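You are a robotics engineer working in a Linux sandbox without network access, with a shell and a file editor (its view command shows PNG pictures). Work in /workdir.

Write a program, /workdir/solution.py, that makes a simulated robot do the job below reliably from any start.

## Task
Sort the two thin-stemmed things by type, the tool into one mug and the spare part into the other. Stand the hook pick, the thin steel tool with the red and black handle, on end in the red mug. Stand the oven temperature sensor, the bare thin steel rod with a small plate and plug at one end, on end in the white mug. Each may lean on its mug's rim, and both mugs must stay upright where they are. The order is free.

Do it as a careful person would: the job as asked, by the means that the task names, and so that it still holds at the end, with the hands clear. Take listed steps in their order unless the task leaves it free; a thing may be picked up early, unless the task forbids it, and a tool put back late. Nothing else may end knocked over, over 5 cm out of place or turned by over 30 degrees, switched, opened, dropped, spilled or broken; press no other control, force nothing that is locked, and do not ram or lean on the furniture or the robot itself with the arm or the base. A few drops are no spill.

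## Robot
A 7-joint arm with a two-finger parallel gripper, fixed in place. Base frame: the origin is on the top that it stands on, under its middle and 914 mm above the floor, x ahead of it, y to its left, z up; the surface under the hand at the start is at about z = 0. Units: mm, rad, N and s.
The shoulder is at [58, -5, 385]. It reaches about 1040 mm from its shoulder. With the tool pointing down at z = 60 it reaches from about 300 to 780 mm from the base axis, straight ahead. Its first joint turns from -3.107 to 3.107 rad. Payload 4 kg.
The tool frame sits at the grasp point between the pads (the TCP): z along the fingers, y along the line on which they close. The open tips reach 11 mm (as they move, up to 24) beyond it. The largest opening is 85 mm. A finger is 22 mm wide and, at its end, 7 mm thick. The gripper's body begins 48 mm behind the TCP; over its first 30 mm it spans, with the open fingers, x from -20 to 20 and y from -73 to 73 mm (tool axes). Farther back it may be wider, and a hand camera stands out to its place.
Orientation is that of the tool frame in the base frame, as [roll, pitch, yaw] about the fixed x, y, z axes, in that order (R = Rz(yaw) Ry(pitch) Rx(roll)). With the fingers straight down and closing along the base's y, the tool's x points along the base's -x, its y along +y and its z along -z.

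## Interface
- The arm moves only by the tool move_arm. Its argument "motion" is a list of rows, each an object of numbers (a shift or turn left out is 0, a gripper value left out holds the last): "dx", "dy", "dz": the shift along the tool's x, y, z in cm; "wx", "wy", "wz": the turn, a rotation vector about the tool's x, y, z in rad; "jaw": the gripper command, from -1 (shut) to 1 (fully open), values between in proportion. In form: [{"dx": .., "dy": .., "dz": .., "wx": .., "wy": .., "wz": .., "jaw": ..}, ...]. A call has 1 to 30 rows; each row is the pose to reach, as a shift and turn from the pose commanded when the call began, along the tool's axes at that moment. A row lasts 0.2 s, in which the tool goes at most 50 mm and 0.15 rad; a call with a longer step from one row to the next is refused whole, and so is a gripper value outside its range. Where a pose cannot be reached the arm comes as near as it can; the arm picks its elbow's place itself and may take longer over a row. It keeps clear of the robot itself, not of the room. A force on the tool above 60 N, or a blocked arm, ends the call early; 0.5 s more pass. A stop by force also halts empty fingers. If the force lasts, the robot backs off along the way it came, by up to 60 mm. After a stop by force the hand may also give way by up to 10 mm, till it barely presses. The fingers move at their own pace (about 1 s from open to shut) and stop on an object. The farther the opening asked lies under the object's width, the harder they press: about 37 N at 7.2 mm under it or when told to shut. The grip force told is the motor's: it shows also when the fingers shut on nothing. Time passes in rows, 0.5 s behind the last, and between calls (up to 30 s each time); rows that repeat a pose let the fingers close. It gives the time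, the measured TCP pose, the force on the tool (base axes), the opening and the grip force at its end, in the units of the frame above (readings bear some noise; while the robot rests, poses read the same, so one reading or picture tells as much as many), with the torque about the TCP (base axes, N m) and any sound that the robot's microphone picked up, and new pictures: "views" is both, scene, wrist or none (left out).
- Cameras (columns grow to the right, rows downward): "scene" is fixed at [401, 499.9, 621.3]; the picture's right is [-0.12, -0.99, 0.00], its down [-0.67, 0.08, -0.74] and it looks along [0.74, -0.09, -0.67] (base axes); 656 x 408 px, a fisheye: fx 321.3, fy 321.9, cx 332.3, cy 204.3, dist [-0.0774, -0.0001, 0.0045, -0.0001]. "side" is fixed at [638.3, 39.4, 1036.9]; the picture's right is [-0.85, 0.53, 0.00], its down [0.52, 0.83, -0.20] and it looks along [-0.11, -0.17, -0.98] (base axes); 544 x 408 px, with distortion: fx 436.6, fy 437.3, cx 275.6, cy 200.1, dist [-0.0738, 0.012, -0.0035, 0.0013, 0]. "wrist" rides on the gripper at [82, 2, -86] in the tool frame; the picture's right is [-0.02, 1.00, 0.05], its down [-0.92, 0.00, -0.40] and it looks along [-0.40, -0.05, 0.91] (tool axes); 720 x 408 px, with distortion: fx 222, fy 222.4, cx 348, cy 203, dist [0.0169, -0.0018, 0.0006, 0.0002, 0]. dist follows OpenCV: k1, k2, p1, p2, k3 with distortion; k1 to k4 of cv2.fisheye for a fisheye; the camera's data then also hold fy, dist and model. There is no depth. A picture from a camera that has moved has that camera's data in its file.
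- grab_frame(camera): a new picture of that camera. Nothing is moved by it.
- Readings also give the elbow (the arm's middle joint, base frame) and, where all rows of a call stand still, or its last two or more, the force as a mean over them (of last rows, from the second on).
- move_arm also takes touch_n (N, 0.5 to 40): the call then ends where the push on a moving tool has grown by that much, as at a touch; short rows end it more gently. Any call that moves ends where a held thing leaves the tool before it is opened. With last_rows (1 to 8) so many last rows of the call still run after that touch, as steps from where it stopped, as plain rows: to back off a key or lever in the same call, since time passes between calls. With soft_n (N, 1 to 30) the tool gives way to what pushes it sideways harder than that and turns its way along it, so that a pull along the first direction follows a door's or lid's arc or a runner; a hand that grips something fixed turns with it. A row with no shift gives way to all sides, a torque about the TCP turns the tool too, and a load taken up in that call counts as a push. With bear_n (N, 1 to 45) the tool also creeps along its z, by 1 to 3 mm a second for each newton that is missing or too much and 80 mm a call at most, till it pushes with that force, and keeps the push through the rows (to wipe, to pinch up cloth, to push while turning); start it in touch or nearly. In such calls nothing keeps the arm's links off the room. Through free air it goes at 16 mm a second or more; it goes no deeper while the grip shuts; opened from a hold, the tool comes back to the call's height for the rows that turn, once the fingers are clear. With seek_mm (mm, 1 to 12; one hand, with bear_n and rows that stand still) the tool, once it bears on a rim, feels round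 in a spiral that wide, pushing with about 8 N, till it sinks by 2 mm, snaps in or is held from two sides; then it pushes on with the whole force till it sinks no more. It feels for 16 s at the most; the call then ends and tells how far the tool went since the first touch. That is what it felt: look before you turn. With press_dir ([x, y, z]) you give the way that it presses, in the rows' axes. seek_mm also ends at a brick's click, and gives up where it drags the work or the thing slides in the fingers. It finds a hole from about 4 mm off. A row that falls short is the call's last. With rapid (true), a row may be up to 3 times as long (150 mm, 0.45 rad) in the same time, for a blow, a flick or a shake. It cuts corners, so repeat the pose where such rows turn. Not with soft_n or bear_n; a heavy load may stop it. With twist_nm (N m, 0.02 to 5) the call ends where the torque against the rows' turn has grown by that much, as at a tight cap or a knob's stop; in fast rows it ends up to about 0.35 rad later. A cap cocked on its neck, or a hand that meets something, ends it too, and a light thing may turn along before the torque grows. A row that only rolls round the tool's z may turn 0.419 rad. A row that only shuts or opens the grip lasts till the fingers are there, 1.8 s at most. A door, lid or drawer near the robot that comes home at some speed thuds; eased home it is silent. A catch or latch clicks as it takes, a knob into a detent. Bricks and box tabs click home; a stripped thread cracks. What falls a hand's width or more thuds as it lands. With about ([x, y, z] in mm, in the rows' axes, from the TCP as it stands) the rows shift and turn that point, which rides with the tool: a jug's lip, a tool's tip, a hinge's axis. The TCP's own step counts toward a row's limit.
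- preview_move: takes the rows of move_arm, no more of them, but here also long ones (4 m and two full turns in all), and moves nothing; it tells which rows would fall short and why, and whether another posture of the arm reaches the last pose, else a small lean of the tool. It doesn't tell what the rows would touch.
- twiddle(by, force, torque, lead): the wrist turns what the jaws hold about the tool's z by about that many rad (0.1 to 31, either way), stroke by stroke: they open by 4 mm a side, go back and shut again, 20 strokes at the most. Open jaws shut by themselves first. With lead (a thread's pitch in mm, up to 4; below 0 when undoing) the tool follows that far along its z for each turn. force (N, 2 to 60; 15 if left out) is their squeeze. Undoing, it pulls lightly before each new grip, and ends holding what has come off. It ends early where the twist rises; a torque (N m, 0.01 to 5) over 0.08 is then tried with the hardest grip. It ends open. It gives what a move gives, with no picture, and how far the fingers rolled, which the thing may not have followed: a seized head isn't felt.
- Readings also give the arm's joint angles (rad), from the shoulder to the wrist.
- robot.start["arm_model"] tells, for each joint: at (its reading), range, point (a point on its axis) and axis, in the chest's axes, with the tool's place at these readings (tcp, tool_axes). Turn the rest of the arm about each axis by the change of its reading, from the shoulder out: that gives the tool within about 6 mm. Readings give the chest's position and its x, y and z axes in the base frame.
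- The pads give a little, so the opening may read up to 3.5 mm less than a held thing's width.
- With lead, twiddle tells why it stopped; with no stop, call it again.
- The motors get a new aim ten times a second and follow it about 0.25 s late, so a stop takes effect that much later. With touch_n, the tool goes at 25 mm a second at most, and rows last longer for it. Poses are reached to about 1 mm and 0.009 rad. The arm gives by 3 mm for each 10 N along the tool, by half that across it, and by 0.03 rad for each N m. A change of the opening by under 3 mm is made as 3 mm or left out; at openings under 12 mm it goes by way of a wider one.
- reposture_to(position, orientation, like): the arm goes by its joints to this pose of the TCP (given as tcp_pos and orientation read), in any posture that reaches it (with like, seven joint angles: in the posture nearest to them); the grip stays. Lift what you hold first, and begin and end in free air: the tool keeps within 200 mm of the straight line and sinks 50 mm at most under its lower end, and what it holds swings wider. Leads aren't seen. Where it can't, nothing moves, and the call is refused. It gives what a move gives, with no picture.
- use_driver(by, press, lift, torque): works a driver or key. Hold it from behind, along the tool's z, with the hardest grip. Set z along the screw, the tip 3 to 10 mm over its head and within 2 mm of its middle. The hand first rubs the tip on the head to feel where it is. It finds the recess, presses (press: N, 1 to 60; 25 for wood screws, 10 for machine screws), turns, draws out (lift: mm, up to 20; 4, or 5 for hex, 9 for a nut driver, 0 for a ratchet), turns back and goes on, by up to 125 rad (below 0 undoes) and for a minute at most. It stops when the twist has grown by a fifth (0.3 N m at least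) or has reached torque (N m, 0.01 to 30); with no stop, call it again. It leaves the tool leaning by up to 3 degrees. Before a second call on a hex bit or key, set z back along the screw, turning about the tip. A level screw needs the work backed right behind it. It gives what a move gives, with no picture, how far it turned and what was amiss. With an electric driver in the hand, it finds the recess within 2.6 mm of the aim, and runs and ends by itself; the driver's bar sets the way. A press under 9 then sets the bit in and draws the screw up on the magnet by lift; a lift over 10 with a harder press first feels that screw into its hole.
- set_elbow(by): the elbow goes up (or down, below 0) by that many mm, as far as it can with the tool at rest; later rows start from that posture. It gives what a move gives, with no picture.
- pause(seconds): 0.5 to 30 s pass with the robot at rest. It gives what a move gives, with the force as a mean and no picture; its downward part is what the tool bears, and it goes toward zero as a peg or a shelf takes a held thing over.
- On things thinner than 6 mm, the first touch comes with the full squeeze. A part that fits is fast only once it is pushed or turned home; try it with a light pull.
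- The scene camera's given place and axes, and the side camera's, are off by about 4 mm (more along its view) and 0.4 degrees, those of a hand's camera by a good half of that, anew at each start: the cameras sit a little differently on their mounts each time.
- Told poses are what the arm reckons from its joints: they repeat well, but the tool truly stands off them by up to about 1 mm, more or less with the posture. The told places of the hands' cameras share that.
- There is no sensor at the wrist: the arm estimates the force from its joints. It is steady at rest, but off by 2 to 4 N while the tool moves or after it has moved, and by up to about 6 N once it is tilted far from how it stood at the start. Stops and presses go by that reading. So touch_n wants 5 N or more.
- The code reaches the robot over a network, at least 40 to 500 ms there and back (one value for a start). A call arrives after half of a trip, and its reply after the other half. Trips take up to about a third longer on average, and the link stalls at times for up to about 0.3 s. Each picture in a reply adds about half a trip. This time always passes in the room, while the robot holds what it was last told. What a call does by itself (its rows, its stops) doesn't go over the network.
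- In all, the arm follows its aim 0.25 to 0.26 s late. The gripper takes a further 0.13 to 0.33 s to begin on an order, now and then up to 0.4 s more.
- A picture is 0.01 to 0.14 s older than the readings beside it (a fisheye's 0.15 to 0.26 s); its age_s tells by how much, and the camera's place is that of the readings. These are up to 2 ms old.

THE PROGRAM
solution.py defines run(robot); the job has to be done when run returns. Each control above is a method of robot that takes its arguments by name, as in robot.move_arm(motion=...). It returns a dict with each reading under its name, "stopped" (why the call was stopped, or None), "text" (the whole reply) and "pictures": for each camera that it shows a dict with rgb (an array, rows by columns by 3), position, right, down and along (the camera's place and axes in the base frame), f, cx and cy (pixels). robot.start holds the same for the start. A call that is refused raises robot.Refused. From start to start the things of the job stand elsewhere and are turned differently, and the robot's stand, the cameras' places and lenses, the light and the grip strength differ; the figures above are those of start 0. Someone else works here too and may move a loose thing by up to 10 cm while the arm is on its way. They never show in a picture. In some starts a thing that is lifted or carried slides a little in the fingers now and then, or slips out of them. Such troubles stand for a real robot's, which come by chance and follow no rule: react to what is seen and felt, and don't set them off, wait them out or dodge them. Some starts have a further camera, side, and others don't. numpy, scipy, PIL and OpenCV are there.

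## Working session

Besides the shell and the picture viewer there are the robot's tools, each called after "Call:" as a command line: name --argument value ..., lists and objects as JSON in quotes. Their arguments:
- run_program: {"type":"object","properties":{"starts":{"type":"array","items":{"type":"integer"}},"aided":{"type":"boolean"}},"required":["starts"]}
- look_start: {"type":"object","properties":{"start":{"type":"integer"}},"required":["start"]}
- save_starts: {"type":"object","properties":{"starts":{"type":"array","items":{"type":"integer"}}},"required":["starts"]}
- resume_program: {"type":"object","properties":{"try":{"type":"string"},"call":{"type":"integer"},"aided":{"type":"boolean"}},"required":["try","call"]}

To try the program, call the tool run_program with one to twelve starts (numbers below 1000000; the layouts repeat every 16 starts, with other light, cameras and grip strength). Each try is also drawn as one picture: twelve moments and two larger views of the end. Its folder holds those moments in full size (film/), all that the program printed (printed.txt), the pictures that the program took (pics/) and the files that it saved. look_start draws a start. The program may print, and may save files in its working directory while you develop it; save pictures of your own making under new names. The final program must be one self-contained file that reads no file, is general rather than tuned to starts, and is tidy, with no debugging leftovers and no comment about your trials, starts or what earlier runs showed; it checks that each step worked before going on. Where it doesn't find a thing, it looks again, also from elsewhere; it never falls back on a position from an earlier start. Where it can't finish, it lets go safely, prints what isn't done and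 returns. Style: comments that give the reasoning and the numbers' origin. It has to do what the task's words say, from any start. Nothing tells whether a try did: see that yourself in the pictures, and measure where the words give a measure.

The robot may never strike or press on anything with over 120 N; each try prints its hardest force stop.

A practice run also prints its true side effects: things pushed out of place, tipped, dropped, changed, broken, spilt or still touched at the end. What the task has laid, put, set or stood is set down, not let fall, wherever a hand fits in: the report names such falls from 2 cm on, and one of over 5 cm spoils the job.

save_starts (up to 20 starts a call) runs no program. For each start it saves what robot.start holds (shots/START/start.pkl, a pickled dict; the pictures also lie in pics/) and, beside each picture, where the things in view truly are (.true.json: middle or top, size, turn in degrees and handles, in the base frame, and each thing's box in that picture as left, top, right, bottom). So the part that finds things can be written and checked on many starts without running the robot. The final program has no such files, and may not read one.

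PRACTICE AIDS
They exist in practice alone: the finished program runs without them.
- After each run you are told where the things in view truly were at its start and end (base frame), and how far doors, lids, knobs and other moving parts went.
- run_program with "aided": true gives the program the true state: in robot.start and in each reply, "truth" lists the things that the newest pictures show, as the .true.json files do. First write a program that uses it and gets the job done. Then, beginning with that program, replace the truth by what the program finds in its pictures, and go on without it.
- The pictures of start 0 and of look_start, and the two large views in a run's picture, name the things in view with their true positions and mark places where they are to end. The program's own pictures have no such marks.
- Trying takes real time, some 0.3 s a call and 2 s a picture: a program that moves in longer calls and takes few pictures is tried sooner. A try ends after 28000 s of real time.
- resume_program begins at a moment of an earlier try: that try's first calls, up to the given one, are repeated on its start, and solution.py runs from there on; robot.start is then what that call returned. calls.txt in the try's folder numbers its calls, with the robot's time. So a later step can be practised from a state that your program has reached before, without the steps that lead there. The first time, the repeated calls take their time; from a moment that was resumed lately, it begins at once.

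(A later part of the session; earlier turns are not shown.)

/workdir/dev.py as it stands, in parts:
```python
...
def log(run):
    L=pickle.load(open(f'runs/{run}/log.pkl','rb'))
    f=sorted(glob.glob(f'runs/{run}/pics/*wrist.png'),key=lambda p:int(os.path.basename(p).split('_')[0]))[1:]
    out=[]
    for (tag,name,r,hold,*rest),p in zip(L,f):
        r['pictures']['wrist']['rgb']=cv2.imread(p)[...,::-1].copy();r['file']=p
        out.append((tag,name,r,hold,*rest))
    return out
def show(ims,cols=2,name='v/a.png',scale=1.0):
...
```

Call:
run_program --starts '[1,2,3,4,5,7,8,9,10,11,13,14]' --aided true

```text
start 1: the program ran to its end; ended at 557 s after 259 calls; force stops 0; side effects: none; picture: runs/007_start1/film.png
truly, at the start (base frame, mm): hook pick middle [591.0, -237.0, 7.0], turned -75.0 degrees; mug middle [470.0, 67.0, 44.0], turned -167.0 degrees; oven temperature sensor middle [769.0, -226.0, 3.0], turned 68.0 degrees; mug middle [458.0, -78.0, 44.0], turned 59.0 degrees; driver chuck middle [554.0, -16.0, 195.0], turned to -0.0 degrees (shut 0.0, open 360.0); impact driver middle [624.0, 31.0, 137.0], turned -146.0 degrees; battery pack middle [628.0, 34.0, 17.0], turned -146.0 degrees; range knob middle [661.0, -73.0, 11.0], turned -142.0 degrees; knob bezel middle [695.0, 1.0, 1.0], turned -132.0 degrees; range knob middle [738.0, -53.0, 11.0], turned 136.0 degrees
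truly, at the end (base frame, mm): hook pick middle [472.0, 37.0, 104.0], turned -116.0 degrees; mug middle [470.0, 67.0, 44.0], turned -167.0 degrees; oven temperature sensor middle [436.0, -121.0, 89.0], turned 54.0 degrees; mug middle [458.0, -78.0, 44.0], turned 59.0 degrees; direction switch middle [622.0, 35.0, 171.0], slid to -4.0 (shut -4.0, open 4.0); driver chuck middle [554.0, -16.0, 195.0], turned to -0.0 degrees (shut 0.0, open 360.0); driver trigger middle [608.0, 20.0, 152.0], slid to -0.0 (shut 0.0, open 7.0); impact driver middle [624.0, 31.0, 137.0], turned -146.0 degrees; battery pack release button middle [674.0, 65.0, 24.0], turned to -0.0 degrees (shut 0.0, open 14.0); battery pack middle [628.0, 34.0, 17.0], turned -146.0 degrees; knob bezel middle [695.0, 1.0, 1.0], turned -132.0 degrees; range knob middle [661.0, -73.0, 11.0], turned -142.0 degrees; range knob middle [738.0, -53.0, 11.0], turned 136.0 degrees; knob bezel middle [811.0, 30.0, 1.0], turned -147.0 degrees; pliers middle [797.0, -30.0, 3.0], turned 142.0 degrees; pliers handle middle [820.0, -21.0, 3.0], turned to 0.0 degrees (shut 0.0, open 32.0)
truly, parts that move: driver chuck turns from 0 (shut) to 360 (open) degrees: -0 at the start, -0 to -0 on the way, -0 at the end; direction switch slides from -4 (shut) to 4 (open) mm: -4 at the start, -4 to -4 on the way, -4 at the end; driver trigger slides from 0 (shut) to 7 (open) mm: -0 at the start, -0 to -0 on the way, -0 at the end; battery pack release button turns from 0 (shut) to 14 (open) degrees: -0 at the start, -0 to -0 on the way, -0 at the end; microwave start key slides from 0 (shut) to 2 (open) mm: -0 at the start, -0 to -0 on the way, -0 at the end; pliers handle turns from 0 (shut) to 32 (open) degrees: 0 at the start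, 0 to 0 on the way, 0 at the end; corkscrew button slides from 0 (shut) to 2 (open) mm: -0 at the start, -0 to -0 on the way, -0 at the end; baking drawer slides from 0 (shut) to 400 (open) mm: 0 at the start, 0 to 0 on the way, 0 at the end

start 2: the program ran to its end; ended at 232 s after 120 calls; force stops 0; side effects: none; picture: runs/007_start2/film.png
truly, at the start (base frame, mm): hook pick middle [697.0, -147.0, 9.0], turned -58.0 degrees; mug middle [511.0, 90.0, 47.0], turned -14.0 degrees; oven temperature sensor middle [799.0, -269.0, 5.0], turned 104.0 degrees; mug middle [482.0, -141.0, 47.0], turned -51.0 degrees; driver chuck middle [619.0, 60.0, 197.0], turned to -0.0 degrees (shut 0.0, open 360.0); impact driver middle [683.0, 115.0, 140.0], turned -139.0 degrees; milk frother middle [355.0, -416.0, 168.0], turned 158.0 degrees; corkscrew button middle [257.0, -386.0, 221.0], slid to -0.0 (shut 0.0, open 2.0); range knob middle [744.0, -22.0, 14.0], turned -138.0 degrees; battery pack middle [687.0, 118.0, 19.0], turned -139.0 degrees; outlet reset button middle [401.0, -475.0, 247.0], slid to 0.0 (shut 0.0, open 2.0); outlet test button middle [401.0, -475.0, 235.0], slid to -0.0 (shut 0.0, open 2.0); electric corkscrew middle [266.0, -399.0, 164.0], turned -145.0 degrees
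truly, at the end (base frame, mm): hook pick middle [489.0, 57.0, 106.0], turned -97.0 degrees; mug middle [511.0, 90.0, 47.0], turned -14.0 degrees; oven temperature sensor middle [485.0, -151.0, 88.0], turned 120.0 degrees; mug middle [482.0, -141.0, 47.0], turned -51.0 degrees; driver chuck middle [619.0, 60.0, 197.0], turned to -0.0 degrees (shut 0.0, open 360.0); direction switch middle [681.0, 118.0, 173.0], slid to -4.0 (shut -4.0, open 4.0); driver trigger middle [669.0, 102.0, 154.0], slid to -0.0 (shut 0.0, open 7.0); impact driver middle [683.0, 115.0, 140.0], turned -139.0 degrees; battery pack middle [687.0, 118.0, 19.0], turned -139.0 degrees; knob bezel middle [757.0, 93.0, 3.0], turned -125.0 degrees
truly, parts that move: driver chuck turns from 0 (shut) to 360 (open) degrees: -0 at the start, -0 to -0 on the way, -0 at the end; corkscrew button slides from 0 (shut) to 2 (open) mm: -0 at the start, -0 to -0 on the way, -0 at the end; outlet reset button slides from 0 (shut) to 2 (open) mm: 0 at the start, 0 to 0 on the way, 0 at the end; outlet test button slides from 0 (shut) to 2 (open) mm: -0 at the start, -0 to -0 on the way, -0 at the end; direction switch slides from -4 (shut) to 4 (open) mm: -4 at the start, -4 to -4 on the way, -4 at the end; driver trigger slides from 0 (shut) to 7 (open) mm: -0 at the start, -0 to -0 on the way, -0 at the end; pliers handle turns from 0 (shut) to 32 (open) degrees: -0 at the start, -0 to -0 on the way, -0 at the end; battery pack release button turns from 0 (shut) to 14 (open) degrees: -0 at the start, -0 to -0 on the way, -0 at the end

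start 3: the program ran to its end; ended at 291 s after 134 calls; force stops 0; side effects: none; picture: runs/007_start3/film.png
truly, at the start (base frame, mm): hook pick middle [679.0, -197.0, 8.0], turned -88.0 degrees; mug middle [520.0, 67.0, 45.0], turned -120.0 degrees; oven temperature sensor middle [826.0, -271.0, 4.0], turned 94.0 degrees; mug middle [472.0, -145.0, 45.0], turned -143.0 degrees; driver chuck middle [599.0, 91.0, 196.0], turned to -0.0 degrees (shut 0.0, open 360.0); driver trigger middle [664.0, 84.0, 153.0], slid to -0.0 (shut 0.0, open 7.0); direction switch middle [684.0, 86.0, 172.0], slid to -4.0 (shut -4.0, open 4.0); impact driver middle [683.0, 82.0, 139.0], turned 174.0 degrees; range knob middle [718.0, -30.0, 12.0], turned -158.0 degrees; battery pack middle [687.0, 82.0, 18.0], turned 174.0 degrees; battery pack release button middle [743.0, 76.0, 25.0], turned to -0.0 degrees (shut 0.0, open 14.0); corkscrew button middle [236.0, -411.0, 219.0], slid to -0.0 (shut 0.0, open 2.0); milk frother middle [320.0, -458.0, 167.0], turned -171.0 degrees
truly, at the end (base frame, mm): hook pick middle [492.0, 81.0, 106.0], turned -180.0 degrees; mug middle [520.0, 67.0, 45.0], turned -120.0 degrees; oven temperature sensor middle [507.0, -153.0, 87.0], turned 135.0 degrees; mug middle [472.0, -145.0, 45.0], turned -143.0 degrees; driver chuck middle [599.0, 91.0, 196.0], turned to -0.0 degrees (shut 0.0, open 360.0); driver trigger middle [664.0, 84.0, 153.0], slid to -0.0 (shut 0.0, open 7.0); direction switch middle [684.0, 86.0, 172.0], slid to -4.0 (shut -4.0, open 4.0); impact driver middle [683.0, 82.0, 139.0], turned 174.0 degrees; battery pack middle [687.0, 82.0, 18.0], turned 174.0 degrees; battery pack release button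 middle [743.0, 76.0, 25.0], turned to -0.0 degrees (shut 0.0, open 14.0); range knob middle [718.0, -30.0, 12.0], turned -158.0 degrees; knob bezel middle [790.0, 6.0, 2.0], turned -154.0 degrees
truly, parts that move: driver chuck turns from 0 (shut) to 360 (open) degrees: -0 at the start, -0 to -0 on the way, -0 at the end; driver trigger slides from 0 (shut) to 7 (open) mm: -0 at the start, -0 to -0 on the way, -0 at the end; direction switch slides from -4 (shut) to 4 (open) mm: -4 at the start, -4 to -4 on the way, -4 at the end; battery pack release button turns from 0 (shut) to 14 (open) degrees: -0 at the start, -0 to -0 on the way, -0 at the end; corkscrew button slides from 0 (shut) to 2 (open) mm: -0 at the start, -0 to -0 on the way, -0 at the end; frother button slides from 0 (shut) to 2 (open) mm: -0 at the start, -0 to -0 on the way, -0 at the end; microwave zero key slides from 0 (shut) to 2 (open) mm: -0 at the start, -0 to -0 on the way, -0 at the end; microwave eight key slides from 0 (shut) to 2 (open) mm: -0 at the start, -0 to -0 on the way, -0 at the end

start 4: the program ran to its end; ended at 247 s after 127 calls; force stops 0; side effects: none; picture: runs/007_start4/film.png
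truly, at the start (base frame, mm): hook pick middle [296.0, -499.0, 9.0], turned -130.0 degrees; mug middle [291.0, -214.0, 47.0], turned 150.0 degrees; oven temperature sensor middle [343.0, -635.0, 5.0], turned -140.0 degrees; mug middle [151.0, -344.0, 47.0], turned 146.0 degrees; driver chuck middle [400.0, -191.0, 197.0], turned to 0.0 degrees (shut 0.0, open 360.0); direction switch middle [449.0, -260.0, 173.0], slid to -4.0 (shut -4.0, open 4.0); driver trigger middle [435.0, -246.0, 154.0], slid to -0.0 (shut 0.0, open 7.0); impact driver middle [445.0, -262.0, 140.0], turned 123.0 degrees; battery pack middle [448.0, -266.0, 19.0], turned 123.0 degrees
truly, at the end (base frame, mm): hook pick middle [275.0, -204.0, 109.0], turned 155.0 degrees; mug middle [291.0, -214.0, 47.0], turned 150.0 degrees; oven temperature sensor middle [137.0, -363.0, 89.0], turned 15.0 degrees; mug middle [151.0, -344.0, 47.0], turned 146.0 degrees; driver chuck middle [400.0, -191.0, 197.0], turned to 0.0 degrees (shut 0.0, open 360.0); direction switch middle [449.0, -260.0, 173.0], slid to -4.0 (shut -4.0, open 4.0); driver trigger middle [435.0, -246.0, 154.0], slid to -0.0 (shut 0.0, open 7.0); impact driver middle [445.0, -262.0, 140.0], turned 123.0 degrees; battery pack middle [448.0, -266.0, 19.0], turned 123.0 degrees; range knob middle [442.0, -397.0, 13.0], turned -164.0 degrees; knob bezel middle [510.0, -379.0, 3.0], turned -172.0 degrees; range knob middle [479.0, -472.0, 13.0], turned 109.0 degrees; knob bezel middle [614.0, -422.0, 3.0], turned -98.0 degrees; pliers middle [568.0, -469.0, 6.0], turned 102.0 degrees; pliers handle middle [592.0, -477.0, 6.0], turned to -0.0 degrees (shut 0.0, open 32.0)
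truly, parts that move: driver chuck turns from 0 (shut) to 360 (open) degrees: 0 at the start, 0 to 0 on the way, 0 at the end; direction switch slides from -4 (shut) to 4 (open) mm: -4 at the start, -4 to -4 on the way, -4 at the end; driver trigger slides from 0 (shut) to 7 (open) mm: -0 at the start, -0 to -0 on the way, -0 at the end; microwave start key slides from 0 (shut) to 2 (open) mm: -0 at the start, -0 to -0 on the way, -0 at the end; microwave nine key slides from 0 (shut) to 2 (open) mm: -0 at the start, -0 to -0 on the way, -0 at the end; microwave zero key slides from 0 (shut) to 2 (open) mm: -0 at the start, -0 to -0 on the way, -0 at the end; microwave six key slides from 0 (shut) to 2 (open) mm: -0 at the start, -0 to -0 on the way, -0 at the end; battery pack release button turns from 0 (shut) to 14 (open) degrees: -0 at the start, -0 to -0 on the way, -0 at the end

start 5: the program ran to its end; ended at 317 s after 136 calls; force stops 0; side effects: none; picture: runs/007_start5/film.png
truly, at the start (base frame, mm): hook pick middle [679.0, -111.0, 6.0], turned -73.0 degrees; mug middle [507.0, 116.0, 44.0], turned -39.0 degrees; oven temperature sensor middle [834.0, -134.0, 2.0], turned -104.0 degrees; mug middle [496.0, -100.0, 44.0], turned 121.0 degrees; driver chuck middle [554.0, 147.0, 194.0], turned to -0.0 degrees (shut 0.0, open 360.0); direction switch middle [638.0, 161.0, 170.0], slid to -4.0 (shut -4.0, open 4.0); driver trigger middle [618.0, 155.0, 151.0], slid to -0.0 (shut 0.0, open 7.0); impact driver middle [638.0, 157.0, 137.0], turned -173.0 degrees; battery pack middle [642.0, 158.0, 16.0], turned -173.0 degrees
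truly, at the end (base frame, mm): hook pick middle [456.0, 138.0, 100.0], turned 146.0 degrees; mug middle [507.0, 116.0, 44.0], turned -39.0 degrees; oven temperature sensor middle [528.0, -94.0, 89.0], turned -135.0 degrees; mug middle [496.0, -100.0, 44.0], turned 121.0 degrees; driver chuck middle [554.0, 147.0, 194.0], turned to -0.0 degrees (shut 0.0, open 360.0); driver trigger middle [618.0, 155.0, 151.0], slid to -0.0 (shut 0.0, open 7.0); direction switch middle [638.0, 161.0, 170.0], slid to -4.0 (shut -4.0, open 4.0); impact driver middle [638.0, 157.0, 137.0], turned -173.0 degrees; battery pack middle [642.0, 158.0, 16.0], turned -173.0 degrees; knob bezel middle [747.0, 133.0, 0.0], turned -124.0 degrees
truly, parts that move: driver chuck turns from 0 (shut) to 360 (open) degrees: -0 at the start, -0 to -0 on the way, -0 at the end; direction switch slides from -4 (shut) to 4 (open) mm: -4 at the start, -4 to -4 on the way, -4 at the end; driver trigger slides from 0 (shut) to 7 (open) mm: -0 at the start, -0 to -0 on the way, -0 at the end; microwave start key slides from 0 (shut) to 2 (open) mm: -0 at the start, -0 to -0 on the way, -0 at the end; microwave nine key slides from 0 (shut) to 2 (open) mm: -0 at the start, -0 to -0 on the way, -0 at the end; microwave six key slides from 0 (shut) to 2 (open) mm: -0 at the start, -0 to -0 on the way, -0 at the end; microwave zero key slides from 0 (shut) to 2 (open) mm: -0 at the start, -0 to -0 on the way, -0 at the end; microwave eight key slides from 0 (shut) to 2 (open) mm: -0 at the start, -0 to -0 on the way, -0 at the end

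start 7: the program ran to its end; ended at 539 s after 238 calls; force stops 0; side effects: none; picture: runs/007_start7/film.png
truly, at the start (base frame, mm): hook pick middle [215.0, -540.0, 3.0], turned -134.0 degrees; mug middle [271.0, -251.0, 40.0], turned 127.0 degrees; oven temperature sensor middle [358.0, -678.0, -1.0], turned 112.0 degrees; mug middle [117.0, -366.0, 40.0], turned 108.0 degrees; driver chuck middle [325.0, -309.0, 191.0], turned to -0.0 degrees (shut 0.0, open 360.0); impact driver middle [405.0, -334.0, 133.0], turned 163.0 degrees; battery pack middle [410.0, -335.0, 13.0], turned 163.0 degrees; battery pack release button middle [463.0, -352.0, 20.0], turned to -0.0 degrees (shut 0.0, open 14.0); range knob middle [410.0, -459.0, 7.0], turned 165.0 degrees; knob bezel middle [453.0, -438.0, -3.0], turned -180.0 degrees; range knob middle [429.0, -550.0, 7.0], turned 105.0 degrees; knob bezel middle [535.0, -461.0, -3.0], turned -140.0 degrees
truly, at the end (base frame, mm): hook pick middle [252.0, -245.0, 102.0], turned 134.0 degrees; mug middle [271.0, -251.0, 40.0], turned 127.0 degrees; oven temperature sensor middle [215.0, -444.0, -1.0], turned -136.0 degrees; mug middle [117.0, -366.0, 40.0], turned 108.0 degrees; driver chuck middle [325.0, -309.0, 191.0], turned to -0.0 degrees (shut 0.0, open 360.0); direction switch middle [407.0, -330.0, 167.0], slid to -4.0 (shut -4.0, open 4.0); driver trigger middle [387.0, -328.0, 148.0], slid to -0.0 (shut 0.0, open 7.0); impact driver middle [405.0, -334.0, 133.0], turned 163.0 degrees; battery pack middle [410.0, -335.0, 13.0], turned 163.0 degrees; battery pack release button middle [463.0, -352.0, 20.0], turned to -0.0 degrees (shut 0.0, open 14.0); knob bezel middle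 [453.0, -438.0, -3.0], turned -180.0 degrees; range knob middle [410.0, -459.0, 7.0], turned 165.0 degrees; knob bezel middle [535.0, -461.0, -3.0], turned -140.0 degrees; range knob middle [429.0, -550.0, 7.0], turned 105.0 degrees
truly, parts that move: driver chuck turns from 0 (shut) to 360 (open) degrees: -0 at the start, -0 to -0 on the way, -0 at the end; battery pack release button turns from 0 (shut) to 14 (open) degrees: -0 at the start, -0 to -0 on the way, -0 at the end; direction switch slides from -4 (shut) to 4 (open) mm: -4 at the start, -4 to -4 on the way, -4 at the end; pliers handle turns from 0 (shut) to 32 (open) degrees: -0 at the start, -0 to -0 on the way, -0 at the end; plate wall cupboard door turns from 0 (shut) to 105 (open) degrees: 0 at the start, 0 to 0 on the way, 0 at the end; driver trigger slides from 0 (shut) to 7 (open) mm: -0 at the start, -0 to -0 on the way, -0 at the end; frother whisk turns from 0 (shut) to 360 (open) degrees: 0 at the start, 0 to 0 on the way, 0 at the end; mixer whisk turns from 0 (shut) to 360 (open) degrees: -0 at the start, -0 to -0 on the way, -0 at the end

start 8: the program ran to its end; ended at 271 s after 127 calls; force stops 0; side effects: none; picture: runs/007_start8/film.png
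truly, at the start (base frame, mm): hook pick middle [311.0, -602.0, 5.0], turned -130.0 degrees; mug middle [357.0, -297.0, 42.0], turned 123.0 degrees; oven temperature sensor middle [295.0, -735.0, 1.0], turned 60.0 degrees; mug middle [155.0, -470.0, 42.0], turned 45.0 degrees; direction switch middle [487.0, -406.0, 169.0], slid to -4.0 (shut -4.0, open 4.0); driver chuck middle [403.0, -415.0, 193.0], turned to -0.0 degrees (shut 0.0, open 360.0); driver trigger middle [468.0, -412.0, 150.0], slid to -0.0 (shut 0.0, open 7.0); impact driver middle [487.0, -410.0, 136.0], turned -177.0 degrees
truly, at the end (base frame, mm): hook pick middle [336.0, -331.0, 103.0], turned -149.0 degrees; mug middle [357.0, -297.0, 42.0], turned 123.0 degrees; oven temperature sensor middle [122.0, -503.0, 84.0], turned 45.0 degrees; mug middle [155.0, -470.0, 42.0], turned 45.0 degrees; driver chuck middle [403.0, -415.0, 193.0], turned to -0.0 degrees (shut 0.0, open 360.0); direction switch middle [487.0, -406.0, 169.0], slid to -4.0 (shut -4.0, open 4.0); driver trigger middle [468.0, -412.0, 150.0], slid to -0.0 (shut 0.0, open 7.0); impact driver middle [487.0, -410.0, 136.0], turned -177.0 degrees; battery pack middle [492.0, -410.0, 15.0], turned -177.0 degrees; battery pack release button middle [547.0, -407.0, 22.0], turned to -0.0 degrees (shut 0.0, open 14.0); range knob middle [442.0, -514.0, 10.0], turned 148.0 degrees; knob bezel middle [510.0, -501.0, -1.0], turned 157.0 degrees; range knob middle [526.0, -582.0, 10.0], turned 97.0 degrees
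truly, parts that move: direction switch slides from -4 (shut) to 4 (open) mm: -4 at the start, -4 to -4 on the way, -4 at the end; driver chuck turns from 0 (shut) to 360 (open) degrees: -0 at the start, -0 to -0 on the way, -0 at the end; driver trigger slides from 0 (shut) to 7 (open) mm: -0 at the start, -0 to -0 on the way, -0 at the end; battery pack release button turns from 0 (shut) to 14 (open) degrees: -0 at the start, -0 to -0 on the way, -0 at the end; pliers handle turns from 0 (shut) to 32 (open) degrees: -0 at the start, -0 to -0 on the way, -0 at the end; pan drawer slides from 0 (shut) to 400 (open) mm: 0 at the start, 0 to 0 on the way, 0 at the end; outlet test button slides from 0 (shut) to 2 (open) mm: -0 at the start, -0 to -0 on the way, -0 at the end; outlet reset button slides from 0 (shut) to 2 (open) mm: 0 at the start, 0 to 0 on the way, 0 at the end

start 9: the program ran to its end; ended at 642 s after 296 calls; force stops 0; side effects: none; picture: runs/007_start9/film.png
truly, at the start (base frame, mm): hook pick middle [648.0, -253.0, 6.0], turned -79.0 degrees; mug middle [507.0, -25.0, 43.0], turned -64.0 degrees; oven temperature sensor middle [745.0, -285.0, 2.0], turned 101.0 degrees; mug middle [443.0, -254.0, 43.0], turned -166.0 degrees; driver chuck middle [543.0, 33.0, 194.0], turned to -0.0 degrees (shut 0.0, open 360.0); direction switch middle [626.0, 15.0, 170.0], slid to -4.0 (shut -4.0, open 4.0); driver trigger middle [605.0, 16.0, 151.0], slid to -0.0 (shut 0.0, open 7.0); impact driver middle [624.0, 11.0, 136.0], turned 165.0 degrees; battery pack middle [629.0, 10.0, 16.0], turned 165.0 degrees; battery pack release button middle [683.0, -4.0, 23.0], turned to -0.0 degrees (shut 0.0, open 14.0)
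truly, at the end (base frame, mm): hook pick middle [462.0, -7.0, 102.0], turned 173.0 degrees; mug middle [507.0, -25.0, 43.0], turned -64.0 degrees; oven temperature sensor middle [469.0, -279.0, 89.0], turned 105.0 degrees; mug middle [443.0, -254.0, 43.0], turned -166.0 degrees; driver chuck middle [543.0, 33.0, 194.0], turned to -0.0 degrees (shut 0.0, open 360.0); driver trigger middle [605.0, 16.0, 151.0], slid to -0.0 (shut 0.0, open 7.0); direction switch middle [626.0, 15.0, 170.0], slid to -4.0 (shut -4.0, open 4.0); impact driver middle [624.0, 11.0, 136.0], turned 165.0 degrees; battery pack middle [629.0, 10.0, 16.0], turned 165.0 degrees; battery pack release button middle [683.0, -4.0, 23.0], turned to -0.0 degrees (shut 0.0, open 14.0); knob bezel middle [739.0, 27.0, 0.0], turned -168.0 degrees; range knob middle [735.0, -60.0, 11.0], turned -150.0 degrees
truly, parts that move: driver chuck turns from 0 (shut) to 360 (open) degrees: -0 at the start, -0 to -0 on the way, -0 at the end; direction switch slides from -4 (shut) to 4 (open) mm: -4 at the start, -4 to -4 on the way, -4 at the end; driver trigger slides from 0 (shut) to 7 (open) mm: -0 at the start, -0 to -0 on the way, -0 at the end; battery pack release button turns from 0 (shut) to 14 (open) degrees: -0 at the start, -0 to -0 on the way, -0 at the end; pliers handle turns from 0 (shut) to 32 (open) degrees: -0 at the start, -0 to -0 on the way, -0 at the end; corkscrew button slides from 0 (shut) to 2 (open) mm: -0 at the start, -0 to -0 on the way, -0 at the end; baking drawer slides from 0 (shut) to 400 (open) mm: 0 at the start, 0 to 0 on the way, 0 at the end; frother button slides from 0 (shut) to 2 (open) mm: -0 at the start, -0 to -0 on the way, -0 at the end

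start 10: the program ran to its end; ended at 330 s after 154 calls; force stops 0; side effects: none; picture: runs/007_start10/film.png
truly, at the start (base frame, mm): hook pick middle [675.0, -128.0, 9.0], turned -66.0 degrees; mug middle [474.0, 96.0, 46.0], turned -177.0 degrees; oven temperature sensor middle [833.0, -194.0, 5.0], turned 101.0 degrees; mug middle [453.0, -46.0, 46.0], turned 55.0 degrees; driver chuck middle [588.0, 92.0, 197.0], turned to -0.0 degrees (shut 0.0, open 360.0); direction switch middle [648.0, 152.0, 173.0], slid to -4.0 (shut -4.0, open 4.0); driver trigger middle [636.0, 136.0, 154.0], slid to -0.0 (shut 0.0, open 7.0); impact driver middle [650.0, 149.0, 140.0], turned -138.0 degrees; battery pack middle [654.0, 152.0, 19.0], turned -138.0 degrees
truly, at the end (base frame, mm): hook pick middle [486.0, 60.0, 107.0], turned -101.0 degrees; mug middle [474.0, 96.0, 46.0], turned -177.0 degrees; oven temperature sensor middle [435.0, -88.0, 89.0], turned 76.0 degrees; mug middle [453.0, -46.0, 46.0], turned 55.0 degrees; driver chuck middle [588.0, 92.0, 197.0], turned to -0.0 degrees (shut 0.0, open 360.0); direction switch middle [648.0, 152.0, 173.0], slid to -4.0 (shut -4.0, open 4.0); driver trigger middle [636.0, 136.0, 154.0], slid to -0.0 (shut 0.0, open 7.0); impact driver middle [650.0, 149.0, 140.0], turned -138.0 degrees; battery pack middle [654.0, 152.0, 19.0], turned -138.0 degrees; battery pack release button middle [695.0, 189.0, 26.0], turned to -0.0 degrees (shut 0.0, open 14.0); range knob middle [692.0, 64.0, 13.0], turned -175.0 degrees; knob bezel middle [724.0, 129.0, 3.0], turned -124.0 degrees
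truly, parts that move: driver chuck turns from 0 (shut) to 360 (open) degrees: -0 at the start, -0 to -0 on the way, -0 at the end; direction switch slides from -4 (shut) to 4 (open) mm: -4 at the start, -4 to -4 on the way, -4 at the end; driver trigger slides from 0 (shut) to 7 (open) mm: -0 at the start, -0 to -0 on the way, -0 at the end; battery pack release button turns from 0 (shut) to 14 (open) degrees: -0 at the start, -0 to -0 on the way, -0 at the end; microwave start key slides from 0 (shut) to 2 (open) mm: -0 at the start, -0 to -0 on the way, -0 at the end; microwave nine key slides from 0 (shut) to 2 (open) mm: -0 at the start, -0 to -0 on the way, -0 at the end; microwave six key slides from 0 (shut) to 2 (open) mm: -0 at the start, -0 to -0 on the way, -0 at the end; microwave zero key slides from 0 (shut) to 2 (open) mm: -0 at the start, -0 to -0 on the way, -0 at the end

start 11: the program ran to its end; ended at 371 s after 147 calls; force stops 0; side effects: none; picture: runs/007_start11/film.png
truly, at the start (base frame, mm): hook pick middle [656.0, -128.0, 4.0], turned -57.0 degrees; mug middle [475.0, 64.0, 41.0], turned -70.0 degrees; oven temperature sensor middle [807.0, -199.0, 0.0], turned 79.0 degrees; mug middle [448.0, -105.0, 41.0], turned -174.0 degrees; driver chuck middle [589.0, 80.0, 192.0], turned to -0.0 degrees (shut 0.0, open 360.0); driver trigger middle [637.0, 123.0, 149.0], slid to -0.0 (shut 0.0, open 7.0); impact driver middle [652.0, 136.0, 134.0], turned -138.0 degrees; range knob middle [684.0, 43.0, 9.0], turned -131.0 degrees; battery pack middle [655.0, 139.0, 14.0], turned -138.0 degrees; corkscrew button middle [238.0, -356.0, 215.0], slid to -0.0 (shut 0.0, open 2.0); milk frother middle [331.0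, -408.0, 163.0], turned 137.0 degrees; electric corkscrew middle [251.0, -367.0, 158.0], turned -131.0 degrees; knob bezel middle [722.0, 105.0, -2.0], turned -137.0 degrees; battery pack release button middle [697.0, 176.0, 21.0], turned to -0.0 degrees (shut 0.0, open 14.0); range knob middle [771.0, 35.0, 9.0], turned -167.0 degrees
truly, at the end (base frame, mm): hook pick middle [452.0, 47.0, 102.0], turned -115.0 degrees; mug middle [475.0, 64.0, 41.0], turned -70.0 degrees; oven temperature sensor middle [480.0, -127.0, 83.0], turned 120.0 degrees; mug middle [448.0, -105.0, 41.0], turned -174.0 degrees; driver chuck middle [589.0, 80.0, 192.0], turned to -0.0 degrees (shut 0.0, open 360.0); driver trigger middle [637.0, 123.0, 149.0], slid to -0.0 (shut 0.0, open 7.0); impact driver middle [652.0, 136.0, 134.0], turned -138.0 degrees; battery pack middle [655.0, 139.0, 14.0], turned -138.0 degrees; battery pack release button middle [697.0, 176.0, 21.0], turned to -0.0 degrees (shut 0.0, open 14.0); range knob middle [684.0, 43.0, 9.0], turned -131.0 degrees; knob bezel middle [722.0, 105.0, -2.0], turned -137.0 degrees
truly, parts that move: driver chuck turns from 0 (shut) to 360 (open) degrees: -0 at the start, -0 to -0 on the way, -0 at the end; driver trigger slides from 0 (shut) to 7 (open) mm: -0 at the start, -0 to -0 on the way, -0 at the end; corkscrew button slides from 0 (shut) to 2 (open) mm: -0 at the start, -0 to -0 on the way, -0 at the end; battery pack release button turns from 0 (shut) to 14 (open) degrees: -0 at the start, -0 to -0 on the way, -0 at the end; direction switch slides from -4 (shut) to 4 (open) mm: -4 at the start, -4 to -4 on the way, -4 at the end; pliers handle turns from 0 (shut) to 32 (open) degrees: 0 at the start, 0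 to 0 on the way, 0 at the end; pan drawer slides from 0 (shut) to 400 (open) mm: 0 at the start, 0 to 0 on the way, 0 at the end; frother whisk turns from 0 (shut) to 360 (open) degrees: 0 at the start, 0 to 0 on the way, 0 at the end

start 13: the program ran to its end; ended at 368 s after 158 calls; force stops 0; side effects: none; picture: runs/007_start13/film.png
truly, at the start (base frame, mm): hook pick middle [642.0, -176.0, 0.0], turned -63.0 degrees; mug middle [446.0, -11.0, 38.0], turned -122.0 degrees; oven temperature sensor middle [846.0, -213.0, -4.0], turned 83.0 degrees; mug middle [432.0, -143.0, 38.0], turned -177.0 degrees; driver chuck middle [580.0, 36.0, 188.0], turned to -0.0 degrees (shut 0.0, open 360.0); driver trigger middle [630.0, 77.0, 145.0], slid to -0.0 (shut 0.0, open 7.0); direction switch middle [643.0, 93.0, 164.0], slid to -4.0 (shut -4.0, open 4.0); impact driver middle [645.0, 90.0, 131.0], turned -141.0 degrees; range knob middle [676.0, -11.0, 4.0], turned -118.0 degrees; battery pack middle [648.0, 93.0, 10.0], turned -141.0 degrees; battery pack release button middle [692.0, 128.0, 17.0], turned to -0.0 degrees (shut 0.0, open 14.0); milk frother middle [309.0, -445.0, 159.0], turned 159.0 degrees; knob bezel middle [735.0, 43.0, -6.0], turned -157.0 degrees; outlet reset button middle [349.0, -494.0, 238.0], slid to 0.0 (shut 0.0, open 2.0); outlet test button middle [349.0, -494.0, 226.0], slid to -0.0 (shut 0.0, open 2.0); range knob middle [777.0, -20.0, 4.0], turned 150.0 degrees
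truly, at the end (base frame, mm): hook pick middle [426.0, -13.0, 101.0], turned -157.0 degrees; mug middle [446.0, -10.0, 38.0], turned -122.0 degrees; oven temperature sensor middle [420.0, -138.0, 82.0], turned -25.0 degrees; mug middle [432.0, -143.0, 38.0], turned -177.0 degrees; driver chuck middle [580.0, 36.0, 188.0], turned to -0.0 degrees (shut 0.0, open 360.0); direction switch middle [643.0, 93.0, 164.0], slid to -4.0 (shut -4.0, open 4.0); driver trigger middle [630.0, 77.0, 145.0], slid to -0.0 (shut 0.0, open 7.0); impact driver middle [645.0, 90.0, 131.0], turned -141.0 degrees; battery pack middle [648.0, 93.0, 10.0], turned -141.0 degrees; battery pack release button middle [692.0, 128.0, 17.0], turned to -0.0 degrees (shut 0.0, open 14.0); range knob middle [676.0, -11.0, 4.0], turned -118.0 degrees; knob bezel middle [735.0, 43.0, -6.0], turned -157.0 degrees; knob bezel middle [797.0, 119.0, -6.0], turned -97.0 degrees; range knob middle [764.0, -14.0, 4.0], turned 149.0 degrees; pliers middle [823.0, 45.0, -3.0], turned 147.0 degrees; pliers handle middle [844.0, 55.0, -4.0], turned to 0.0 degrees (shut 0.0, open 32.0)
truly, parts that move: driver chuck turns from 0 (shut) to 360 (open) degrees: -0 at the start, -0 to -0 on the way, -0 at the end; driver trigger slides from 0 (shut) to 7 (open) mm: -0 at the start, -0 to -0 on the way, -0 at the end; direction switch slides from -4 (shut) to 4 (open) mm: -4 at the start, -4 to -4 on the way, -4 at the end; battery pack release button turns from 0 (shut) to 14 (open) degrees: -0 at the start, -0 to -0 on the way, -0 at the end; outlet reset button slides from 0 (shut) to 2 (open) mm: 0 at the start, 0 to 0 on the way, 0 at the end; outlet test button slides from 0 (shut) to 2 (open) mm: -0 at the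 start, -0 to -0 on the way, -0 at the end; plate wall cupboard door turns from 0 (shut) to 105 (open) degrees: 0 at the start, 0 to 0 on the way, 0 at the end; microwave start key slides from 0 (shut) to 2 (open) mm: -0 at the start, -0 to -0 on the way, -0 at the end

start 14: the program ran to its end; ended at 309 s after 164 calls; force stops 0; side effects: none; picture: runs/007_start14/film.png
truly, at the start (base frame, mm): hook pick middle [319.0, -487.0, 7.0], turned -124.0 degrees; mug middle [327.0, -205.0, 44.0], turned -53.0 degrees; oven temperature sensor middle [381.0, -635.0, 3.0], turned 158.0 degrees; mug middle [146.0, -338.0, 44.0], turned 60.0 degrees; driver chuck middle [381.0, -257.0, 195.0], turned to -0.0 degrees (shut 0.0, open 360.0); direction switch middle [465.0, -271.0, 171.0], slid to -4.0 (shut -4.0, open 4.0); driver trigger middle [444.0, -271.0, 152.0], slid to -0.0 (shut 0.0, open 7.0); impact driver middle [463.0, -275.0, 138.0], turned 168.0 degrees; battery pack middle [468.0, -276.0, 17.0], turned 168.0 degrees
truly, at the end (base frame, mm): hook pick middle [282.0, -182.0, 108.0], turned 162.0 degrees; mug middle [327.0, -205.0, 44.0], turned -53.0 degrees; oven temperature sensor middle [110.0, -340.0, 89.0], turned -30.0 degrees; mug middle [146.0, -338.0, 44.0], turned 60.0 degrees; driver chuck middle [381.0, -257.0, 195.0], turned to -0.0 degrees (shut 0.0, open 360.0); direction switch middle [465.0, -271.0, 171.0], slid to -4.0 (shut -4.0, open 4.0); driver trigger middle [444.0, -271.0, 152.0], slid to -0.0 (shut 0.0, open 7.0); impact driver middle [463.0, -275.0, 138.0], turned 168.0 degrees; battery pack middle [468.0, -276.0, 17.0], turned 168.0 degrees; knob bezel middle [524.0, -350.0, 1.0], turned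 -169.0 degrees; range knob middle [474.0, -392.0, 11.0], turned 177.0 degrees; pliers middle [581.0, -423.0, 4.0], turned 101.0 degrees; range knob middle [520.0, -476.0, 11.0], turned 133.0 degrees; knob bezel middle [627.0, -396.0, 1.0], turned -152.0 degrees; pliers handle middle [605.0, -432.0, 4.0], turned to 0.0 degrees (shut 0.0, open 32.0)
truly, parts that move: driver chuck turns from 0 (shut) to 360 (open) degrees: -0 at the start, -0 to -0 on the way, -0 at the end; direction switch slides from -4 (shut) to 4 (open) mm: -4 at the start, -4 to -4 on the way, -4 at the end; driver trigger slides from 0 (shut) to 7 (open) mm: -0 at the start, -0 to -0 on the way, -0 at the end; plate wall cupboard door turns from 0 (shut) to 105 (open) degrees: 0 at the start, 0 to 0 on the way, 0 at the end; battery pack release button turns from 0 (shut) to 14 (open) degrees: -0 at the start, -0 to -0 on the way, -0 at the end; pliers handle turns from 0 (shut) to 32 (open) degrees: 0 at the start, 0 to 0 on the way, 0 at the end; microwave start key slides from 0 (shut) to 2 (open) mm: -0 at the start, -0 to -0 on the way, -0 at the end; microwave nine key slides from 0 (shut) to 2 (open) mm: -0 at the start, -0 to -0 on the way, -0 at the end
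```

```bash
cd /workdir && for s in 1 2 3 4 5 7 8 9 10 11 13 14; do echo -n "== $s: "; grep -E "GRIP|STAND|MOVED|SETBACK|END" runs/007_start$s/debug.txt | sed 's/oven temperature //; s/hook //; s/\.0//g; s/\.9999[0-9]*//;s/00000[0-9]*//' | cut -c1-90 | tr '\n' ';'; echo; done; python3 - <<'EOF'
import re
for s in [1,2,3,4,5,7,8,9,10,11,13,14]:
    ref=None
    for l in open(f'runs/007_start{s}/debug.txt'):
        tag=l.split()[0]
        m=re.search(r'\[(-?[\d.]+), (-?[\d.]+), (-?[\d.]+)\]\)\]',l)
        if not m: continue
        p=[float(x) for x in m.groups()]
        if tag=='shut': ref=p
        elif tag in('lift','mug','over','overlay','in') and max(abs(a-b) for a,b in zip(p,ref))>2.5: print(s,tag,ref,p,l[l.index(' w '):][:12])
EOF
```

```text
== 1: END 876;GRIP sensor 60 p0 r-4 b5.4 False;GRIP sensor 125 p22 r0 b5 True;SETBACK lost;END 876;GRIP sensor 125 p22 r0 b5 True;SETBACK lost;END 878;GRIP sensor 125 p22 r0 b5 True;SETBACK a move ended early: the held thing left the tool; the commanded pose is now the me;END 878;GRIP sensor 60 p0 r0 b6.2 False;GRIP sensor 125 p30 r0 b5 True;STAND [242. -30.];GRIP pick 125 p0 r16 b6.6 True;STAND [242.   0.];
== 2: END 94;GRIP sensor 100 p-30 r0 b5.5 False;GRIP sensor 125 p22 r0 b5 True;STAND [295.   0.];GRIP pick 125 p0 r12 b7.2 True;STAND [250.   0.];
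== 3: END 943;GRIP sensor 60 p-30 r-8 b4.7 False;GRIP sensor 125 p38 r0 b5 True;STAND [314.   0.];GRIP pick 125 p0 r12 b7.2 True;STAND [179. -90.];
== 4: END 808;GRIP sensor 125 p22 r0 b5 True;SETBACK lost;END 81;GRIP sensor 125 p22 r0 b5 True;STAND [238.   0.];GRIP pick 125 p8 r20 b6 True;STAND [193.  30.];
== 5: END 934;GRIP sensor 80 p0 r12 b3.5 False;SETBACK a move ended early: the held thing left the tool; the commanded pose is now the me;END 935;GRIP sensor 125 p0 r8 b3.4 True;STAND [39. 90.];GRIP pick 125 p0 r16 b6.6 True;STAND [174. -90.];
== 7: END 803;GRIP sensor 60 p-15 r0 b6.2 False;GRIP sensor 60 p-15 r0 b6.2 False;SETBACK a move ended early: the held thing left the tool; the commanded pose is now the me;END 804;GRIP sensor 60 p-15 r0 b6.2 False;GRIP sensor 80 p-15 r0 b5.8 False;GRIP sensor 60 p0 r0 b6.2 False;SETBACK lost;END 808;GRIP sensor 100 p-15 r0 b5.5 False;GRIP pick 125 p0 r20 b6 True;STAND [199. -60.];
== 8: END 897;GRIP sensor 60 p-30 r0 b6.2 False;GRIP sensor 125 p22 r0 b5 True;STAND [270.   0.];GRIP pick 125 p0 r12 b7.2 True;STAND [255.   0.];
== 9: END 923;GRIP sensor 60 p-15 r0 b6.2 False;GRIP sensor 125 p8 r0 b5 True;SETBACK a move ended early: the held thing left the tool; the commanded pose is now the me;END 928;GRIP sensor 125 p15 r0 b5 True;SETBACK a move ended early: the held thing left the tool; the commanded pose is now the me;END 924;GRIP sensor 125 p8 r0 b5 True;STAND [290.   0.];GRIP pick 125 p0 r12 b7.2 True;SETBACK a move ended early: the held thing left the tool; the commanded pose is now the me;END 928;GRIP pick 125 p38 r0 b9.2 True;SETBACK lost;END 928;GRIP pick 125 p30 r0 b9.2 True;SETBACK lost;END 925;GRIP pick 125 p30 r0 b9.2 True;STAND [ 185. -120.];
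== 10: END 917;GRIP sensor 60 p-30 r-4 b5.4 False;GRIP sensor 125 p30 r0 b5 True;  MOVED hover 103.8 sensor [467, -185, 5] -2 [517, -217, 5] -3;SETBACK moved;END 917;GRIP sensor 125 p38 r0 b5 True;STAND [249.   0.];GRIP pick 125 p0 r16 b6.6 True;STAND [249.   0.];
== 11: END 912;GRIP sensor 60 p-15 r-12 b3.9 False;  MOVED hover 57.3 sensor [807, -199, 0] 79 [776, -260, 0] 81;SETBACK moved;END 914;GRIP sensor 60 p-30 r-8 b4.7 False;GRIP sensor 125 p22 r0 b5 True;STAND [295.   0.];GRIP pick 125 p0 r12 b7.2 True;STAND [235.   0.];
== 13: END 898;GRIP sensor 60 p0 r-16 b3.2 False;  MOVED laid 89.7 ('range knob', 1) [777, -20, 4] 150 [764, -14, 4] 149;GRIP sensor 125 p22 r0 b5 True;STAND [161. -30.];GRIP pick 125 p0 r16 b6.6 True;SETBACK lost;END 894;GRIP pick 125 p0 r16 b6.6 True;STAND [207. -30.];
== 14: END 808;GRIP sensor 125 p0 r8 b3.4 True;  MOVED hover 45 sensor [381, -635, 3] 158 [455, -580, 3] 153;SETBACK moved;END 808;GRIP sensor 60 p-30 r0 b6.2 False;SETBACK a move ended early: the held thing left the tool; the commanded pose is now the me;END 807;GRIP sensor 125 p0 r4 b4.2 True;STAND [189.   0.];GRIP pick 125 p0 r20 b6 True;STAND [204. -30.];
1 lift [35.0, -0.2, 36.6] [16.6, -0.3, 72.0]  w 0.0 18.1 
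1 lift [35.8, 0.0, 36.5] [17.8, -0.4, 72.4]  w 0.0 18.5 
1 mug [32.4, 0.6, 43.1] [29.4, -0.6, 44.4]  w 5.8 21.1 
4 lift [35.4, -0.5, 37.8] [20.5, -2.7, 74.8]  w 0.0 16.6 
4 over [34.6, 0.3, 37.6] [35.1, 0.6, 40.3]  w 5.6 20.8 
5 over [16.3, -0.1, 18.0] [20.3, -0.3, 11.6]  w 3.6 31.7 
5 in [16.3, -0.1, 18.0] [19.9, 0.3, 12.5]  w 3.6 32.0 
7 lift [-27.3, -0.1, 17.4] [-28.9, 0.3, 57.5]  w 0.0 17.8 
9 over [38.0, -0.0, 25.6] [36.6, -0.2, 31.2]  w 5.6 34.7 
9 in [38.0, -0.0, 25.6] [36.5, -0.4, 30.7]  w 5.6 34.9 
9 lift [14.6, 0.0, 32.2] [-15.8, 3.0, 59.0]  w 0.0 29.9 
9 lift [16.3, 0.4, 29.0] [-15.6, -0.9, 57.0]  w 0.0 30.4 
13 over [38.4, 0.5, 31.5] [36.2, 0.6, 36.5]  w 5.8 38.0 
13 in [38.4, 0.5, 31.5] [37.2, -0.0, 36.3]  w 5.8 37.8 
13 lift [16.7, -0.5, 17.6] [15.6, -5.8, 59.0]  w 0.0 32.4 
14 in [37.6, -0.1, 19.6] [43.3, -0.0, 22.6]  w 5.6 34.5 
```

```bash
cd /workdir && for s in 1 5 7 9 14; do echo "== $s"; grep -B1 -A2 -E "SETBACK a move" runs/007_start$s/debug.txt | grep -v SETBACK | grep -v '^--' | sed 's/\.0\b//g; s/F \[[^]]*\]//; s/the held thing left the tool; the commanded pose is now the measured o/LEFT/' | cut -c1-170; done; grep -h "^lifted.*left" runs/007*/debug.txt | sed 's/\.0\b//g; s/F \[[^]]*\]//' | cut -c1-200; sed -n '/^lift /,/^laid/p' runs/007_start13/debug.txt | head -6 | cut -c1-200
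```

```text
== 1
lift 272.8 [309.7, -63.7, 62.5]  w 5.8 21.7  [([299, -110, 42], -104, 1, [34, 51], [35.8, -1.1, 37.3])] []
setback 276 [358, -132.9, 83.4]  w 0 17.8 LEFT [([346, -144, 3], -101, 1, [-6, 12], [-38.5, 14.5, 71])] []
setback 276.9 [356.9, -132.4, 83.1]  w 0 18.5  [([346, -144, 3], -101, 1, [-6, 12], [-38, 13.4, 71])] []
== 5
lift 68.7 [820.2, -137.1, 60.7]  w 6.1 34.8  [([826, -131, 41], -104, 1, [33, 50], [-7.7, -0, 20])] []
setback 74.8 [789.7, -97.4, 63.7]  w 0 29.2 LEFT [([815, -111, 2], -105, 1, [-7, 11], [2.9, -15.9, 66.1])] []
setback 75.8 [790, -99.6, 63.9]  w 0 29.2  [([815, -111, 2], -105, 1, [-7, 11], [0.8, -14.5, 66.1])] []
== 7
lift 122.8 [298.2, -628.9, 58.1]  w 5.5 20.3  [([267, -640, 38], 20, 1, [29, 47], [-27.2, -0.3, 27.6])] []
setback 126.3 [309.8, -656.6, 58.4]  w 0 18.2 LEFT [([274, -655, -1], 25, 1, [-10, 8], [-14.5, -19.9, 64.8])] []
setback 127.3 [309.6, -656.6, 58.5]  w 0 17.7  [([274, -655, -1], 25, 1, [-10, 8], [-14.4, -19.8, 64.9])] []
== 9
lift 118.5 [389.2, -110, 60.5]  w 5.6 34.8  [([429, -122, 41], -16, 1, [32, 50], [38.1, 0.5, 25.7])] []
setback 121.2 [412, -131.2, 88.1]  w 0 29.5 LEFT [([433, -134, 2], -30, 1, [-7, 10], [-0.4, -15.7, 87.3])] []
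setback 122.2 [411.9, -131.3, 88.1]  w 0 30  [([433, -134, 2], -30, 1, [-7, 10], [-0.4, -15.9, 87.3])] []
lift 190.5 [393.7, -111.8, 61.6]  w 5.6 34.8  [([432, -134, 41], -30, 1, [32, 50], [36.8, -0.1, 32.1])] []
setback 193.6 [406, -140.6, 118.3]  w 0 29.4 LEFT [([419, -125, 2], -26, 1, [-7, 10], [-25.6, -39.2, 108.4])] []
setback 194.6 [405.8, -140.6, 118.2]  w 0 29.3  [([419, -125, 2], -26, 1, [-7, 10], [-25.4, -39.3, 108.3])] []
lift 350.5 [663, -267.3, 61.7]  w 4 32.2  [([656, -252, 45], -79, 22, [31, 59], [16.3, -0.4, 17.2])] []
setback 370.3 [287.2, -31.4, 109]  w 0 29.8 LEFT [([209, 14, 5], 19, 157, [-9, 19], [87.5, 77.1, 73.4])] []
setback 371.2 [287.3, -31.3, 109]  w 0 29.3  [([209, 14, 5], 19, 157, [-9, 19], [87.5, 77, 73.5])] []
== 14
lift 106.6 [421.4, -562.3, 62.6]  w 5.6 34.9  [([456, -580, 42], 152, 1, [33, 51], [-24.2, -0.1, 36.8])] []
setback 111.5 [399.3, -556.2, 59.8]  w 0 29.1 LEFT [([438, -559, 3], 175, 1, [-6, 12], [-6.9, 0.7, 68.4])] []
setback 112.3 [399.4, -556.2, 59.9]  w 0 29.9  [([438, -559, 3], 175, 1, [-6, 12], [-6.7, 0.7, 68.5])] []
lifted 126.1 [309.8, -71, 63.1]  w 0 18.7 stopped in row 5: the held thing left the tool; the commanded pose is  [([298, -113, 3], -105, 1, [-6, 12], [16.7, -0.3, 72.4])] []
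lifted 199.3 [309.9, -66.4, 62.7]  w 0 18.3 stopped in row 5: the held thing left the tool; the commanded pose is  [([299, -110, 3], -104, 1, [-6, 12], [17.8, -0.7, 72.6])] []
lifted 224.3 [663.6, -183.6, 55]  w 0 32.1 stopped in row 5: the held thing left the tool; the commanded pose is  [([637, -179, 0], -64, 67, [-14, 14], [15.7, -5.7, 58.9])] []
lifted 49 [379.2, -604, 65.8]  w 0 16.3 stopped in row 4: the held thing left the tool; the commanded pose is  [([344, -637, 5], -140, 1, [-4, 14], [20.5, -2.7, 74.8])] []
lifted 319.3 [320.8, -636.8, 57]  w 0 17.9 stopped in row 4: the held thing left the tool; the commanded pose is  [([293, -637, -1], 0, 1, [-10, 8], [-28.9, 0.3, 57.5])] []
lifted 511.8 [240, 29.1, 62.2]  w 0 29.2 stopped in row 5: the held thing left the tool; the commanded pose is  [([226, 23, 5], 19, 157, [-9, 19], [-15.5, -1, 57.1])] []
lift 72.2 [832.8, -184.3, 54.2] F [1.0, 1.4, -1.7] w 6.1 37.3  [([835.0, -212.0, 34.0], 83.0, 1, [25.0, 43.0], [-27.7, 0.1, 20.4])] []
  posture off 0.08 12.0
overlay 80.2 [797.9, -8.1, 54.3] F [2.3, 1.1, -0.4] w 6.1 37.9  [([785.0, -33.0, 35.0], 50.0, 3, [25.0, 45.0], [-27.7, 0.9, 19.7])] []
touch 85.6 [806.5, -14.2, 23.1] F [2.2, 1.7, -0.5] w 6.1 37.2 stopped in row 10: the force on the tool changed by as much as was ask [([794.0, -39.0, 3.0], 51.0, 6, [-13.0, 18.0], [-27.6, 0.8, 20.4])]
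  MOVED laid 89.7 ('range knob', 1) [777.0, -20.0, 4.0] 150.0 [764.0, -14.0, 4.0] 149.0
laid 89.7 [796.5, -6.7, 60.9] F [3.0, -0.1, -1.3] w 24.0 0.1  [([794.0, -39.0, 3.0], 51.0, 6, [-13.0, 18.0], [-27.5, 2.5, 60.3])] []
```

```bash
cd /workdir && cat > t_s.py <<'EOF'
from dev import *
ims=[]
for run,tags in [('007_start13',['overlay','laid']),('007_start9',['shut','lift'])]:
    L=log(run)
    sel=[e for e in L if e[0] in tags]
    if run.endswith('9'): sel=sel[-8:]+sel[2:4]
    for t,n,r,h in sel: ims.append(r['pictures']['wrist']['rgb']);print(t,n,r['width'])
show(ims,4,scale=.5)
EOF
python3 t_s.py
```

```text
overlay oven temperature sensor 6.1
laid oven temperature sensor 24.0
shut hook pick 4.0
lift hook pick 4.0
shut hook pick 4.0
lift hook pick 0.0
shut hook pick 4.0
lift hook pick 0.0
shut hook pick 4.0
lift hook pick 4.0
shut oven temperature sensor 5.6
lift oven temperature sensor 5.6
```

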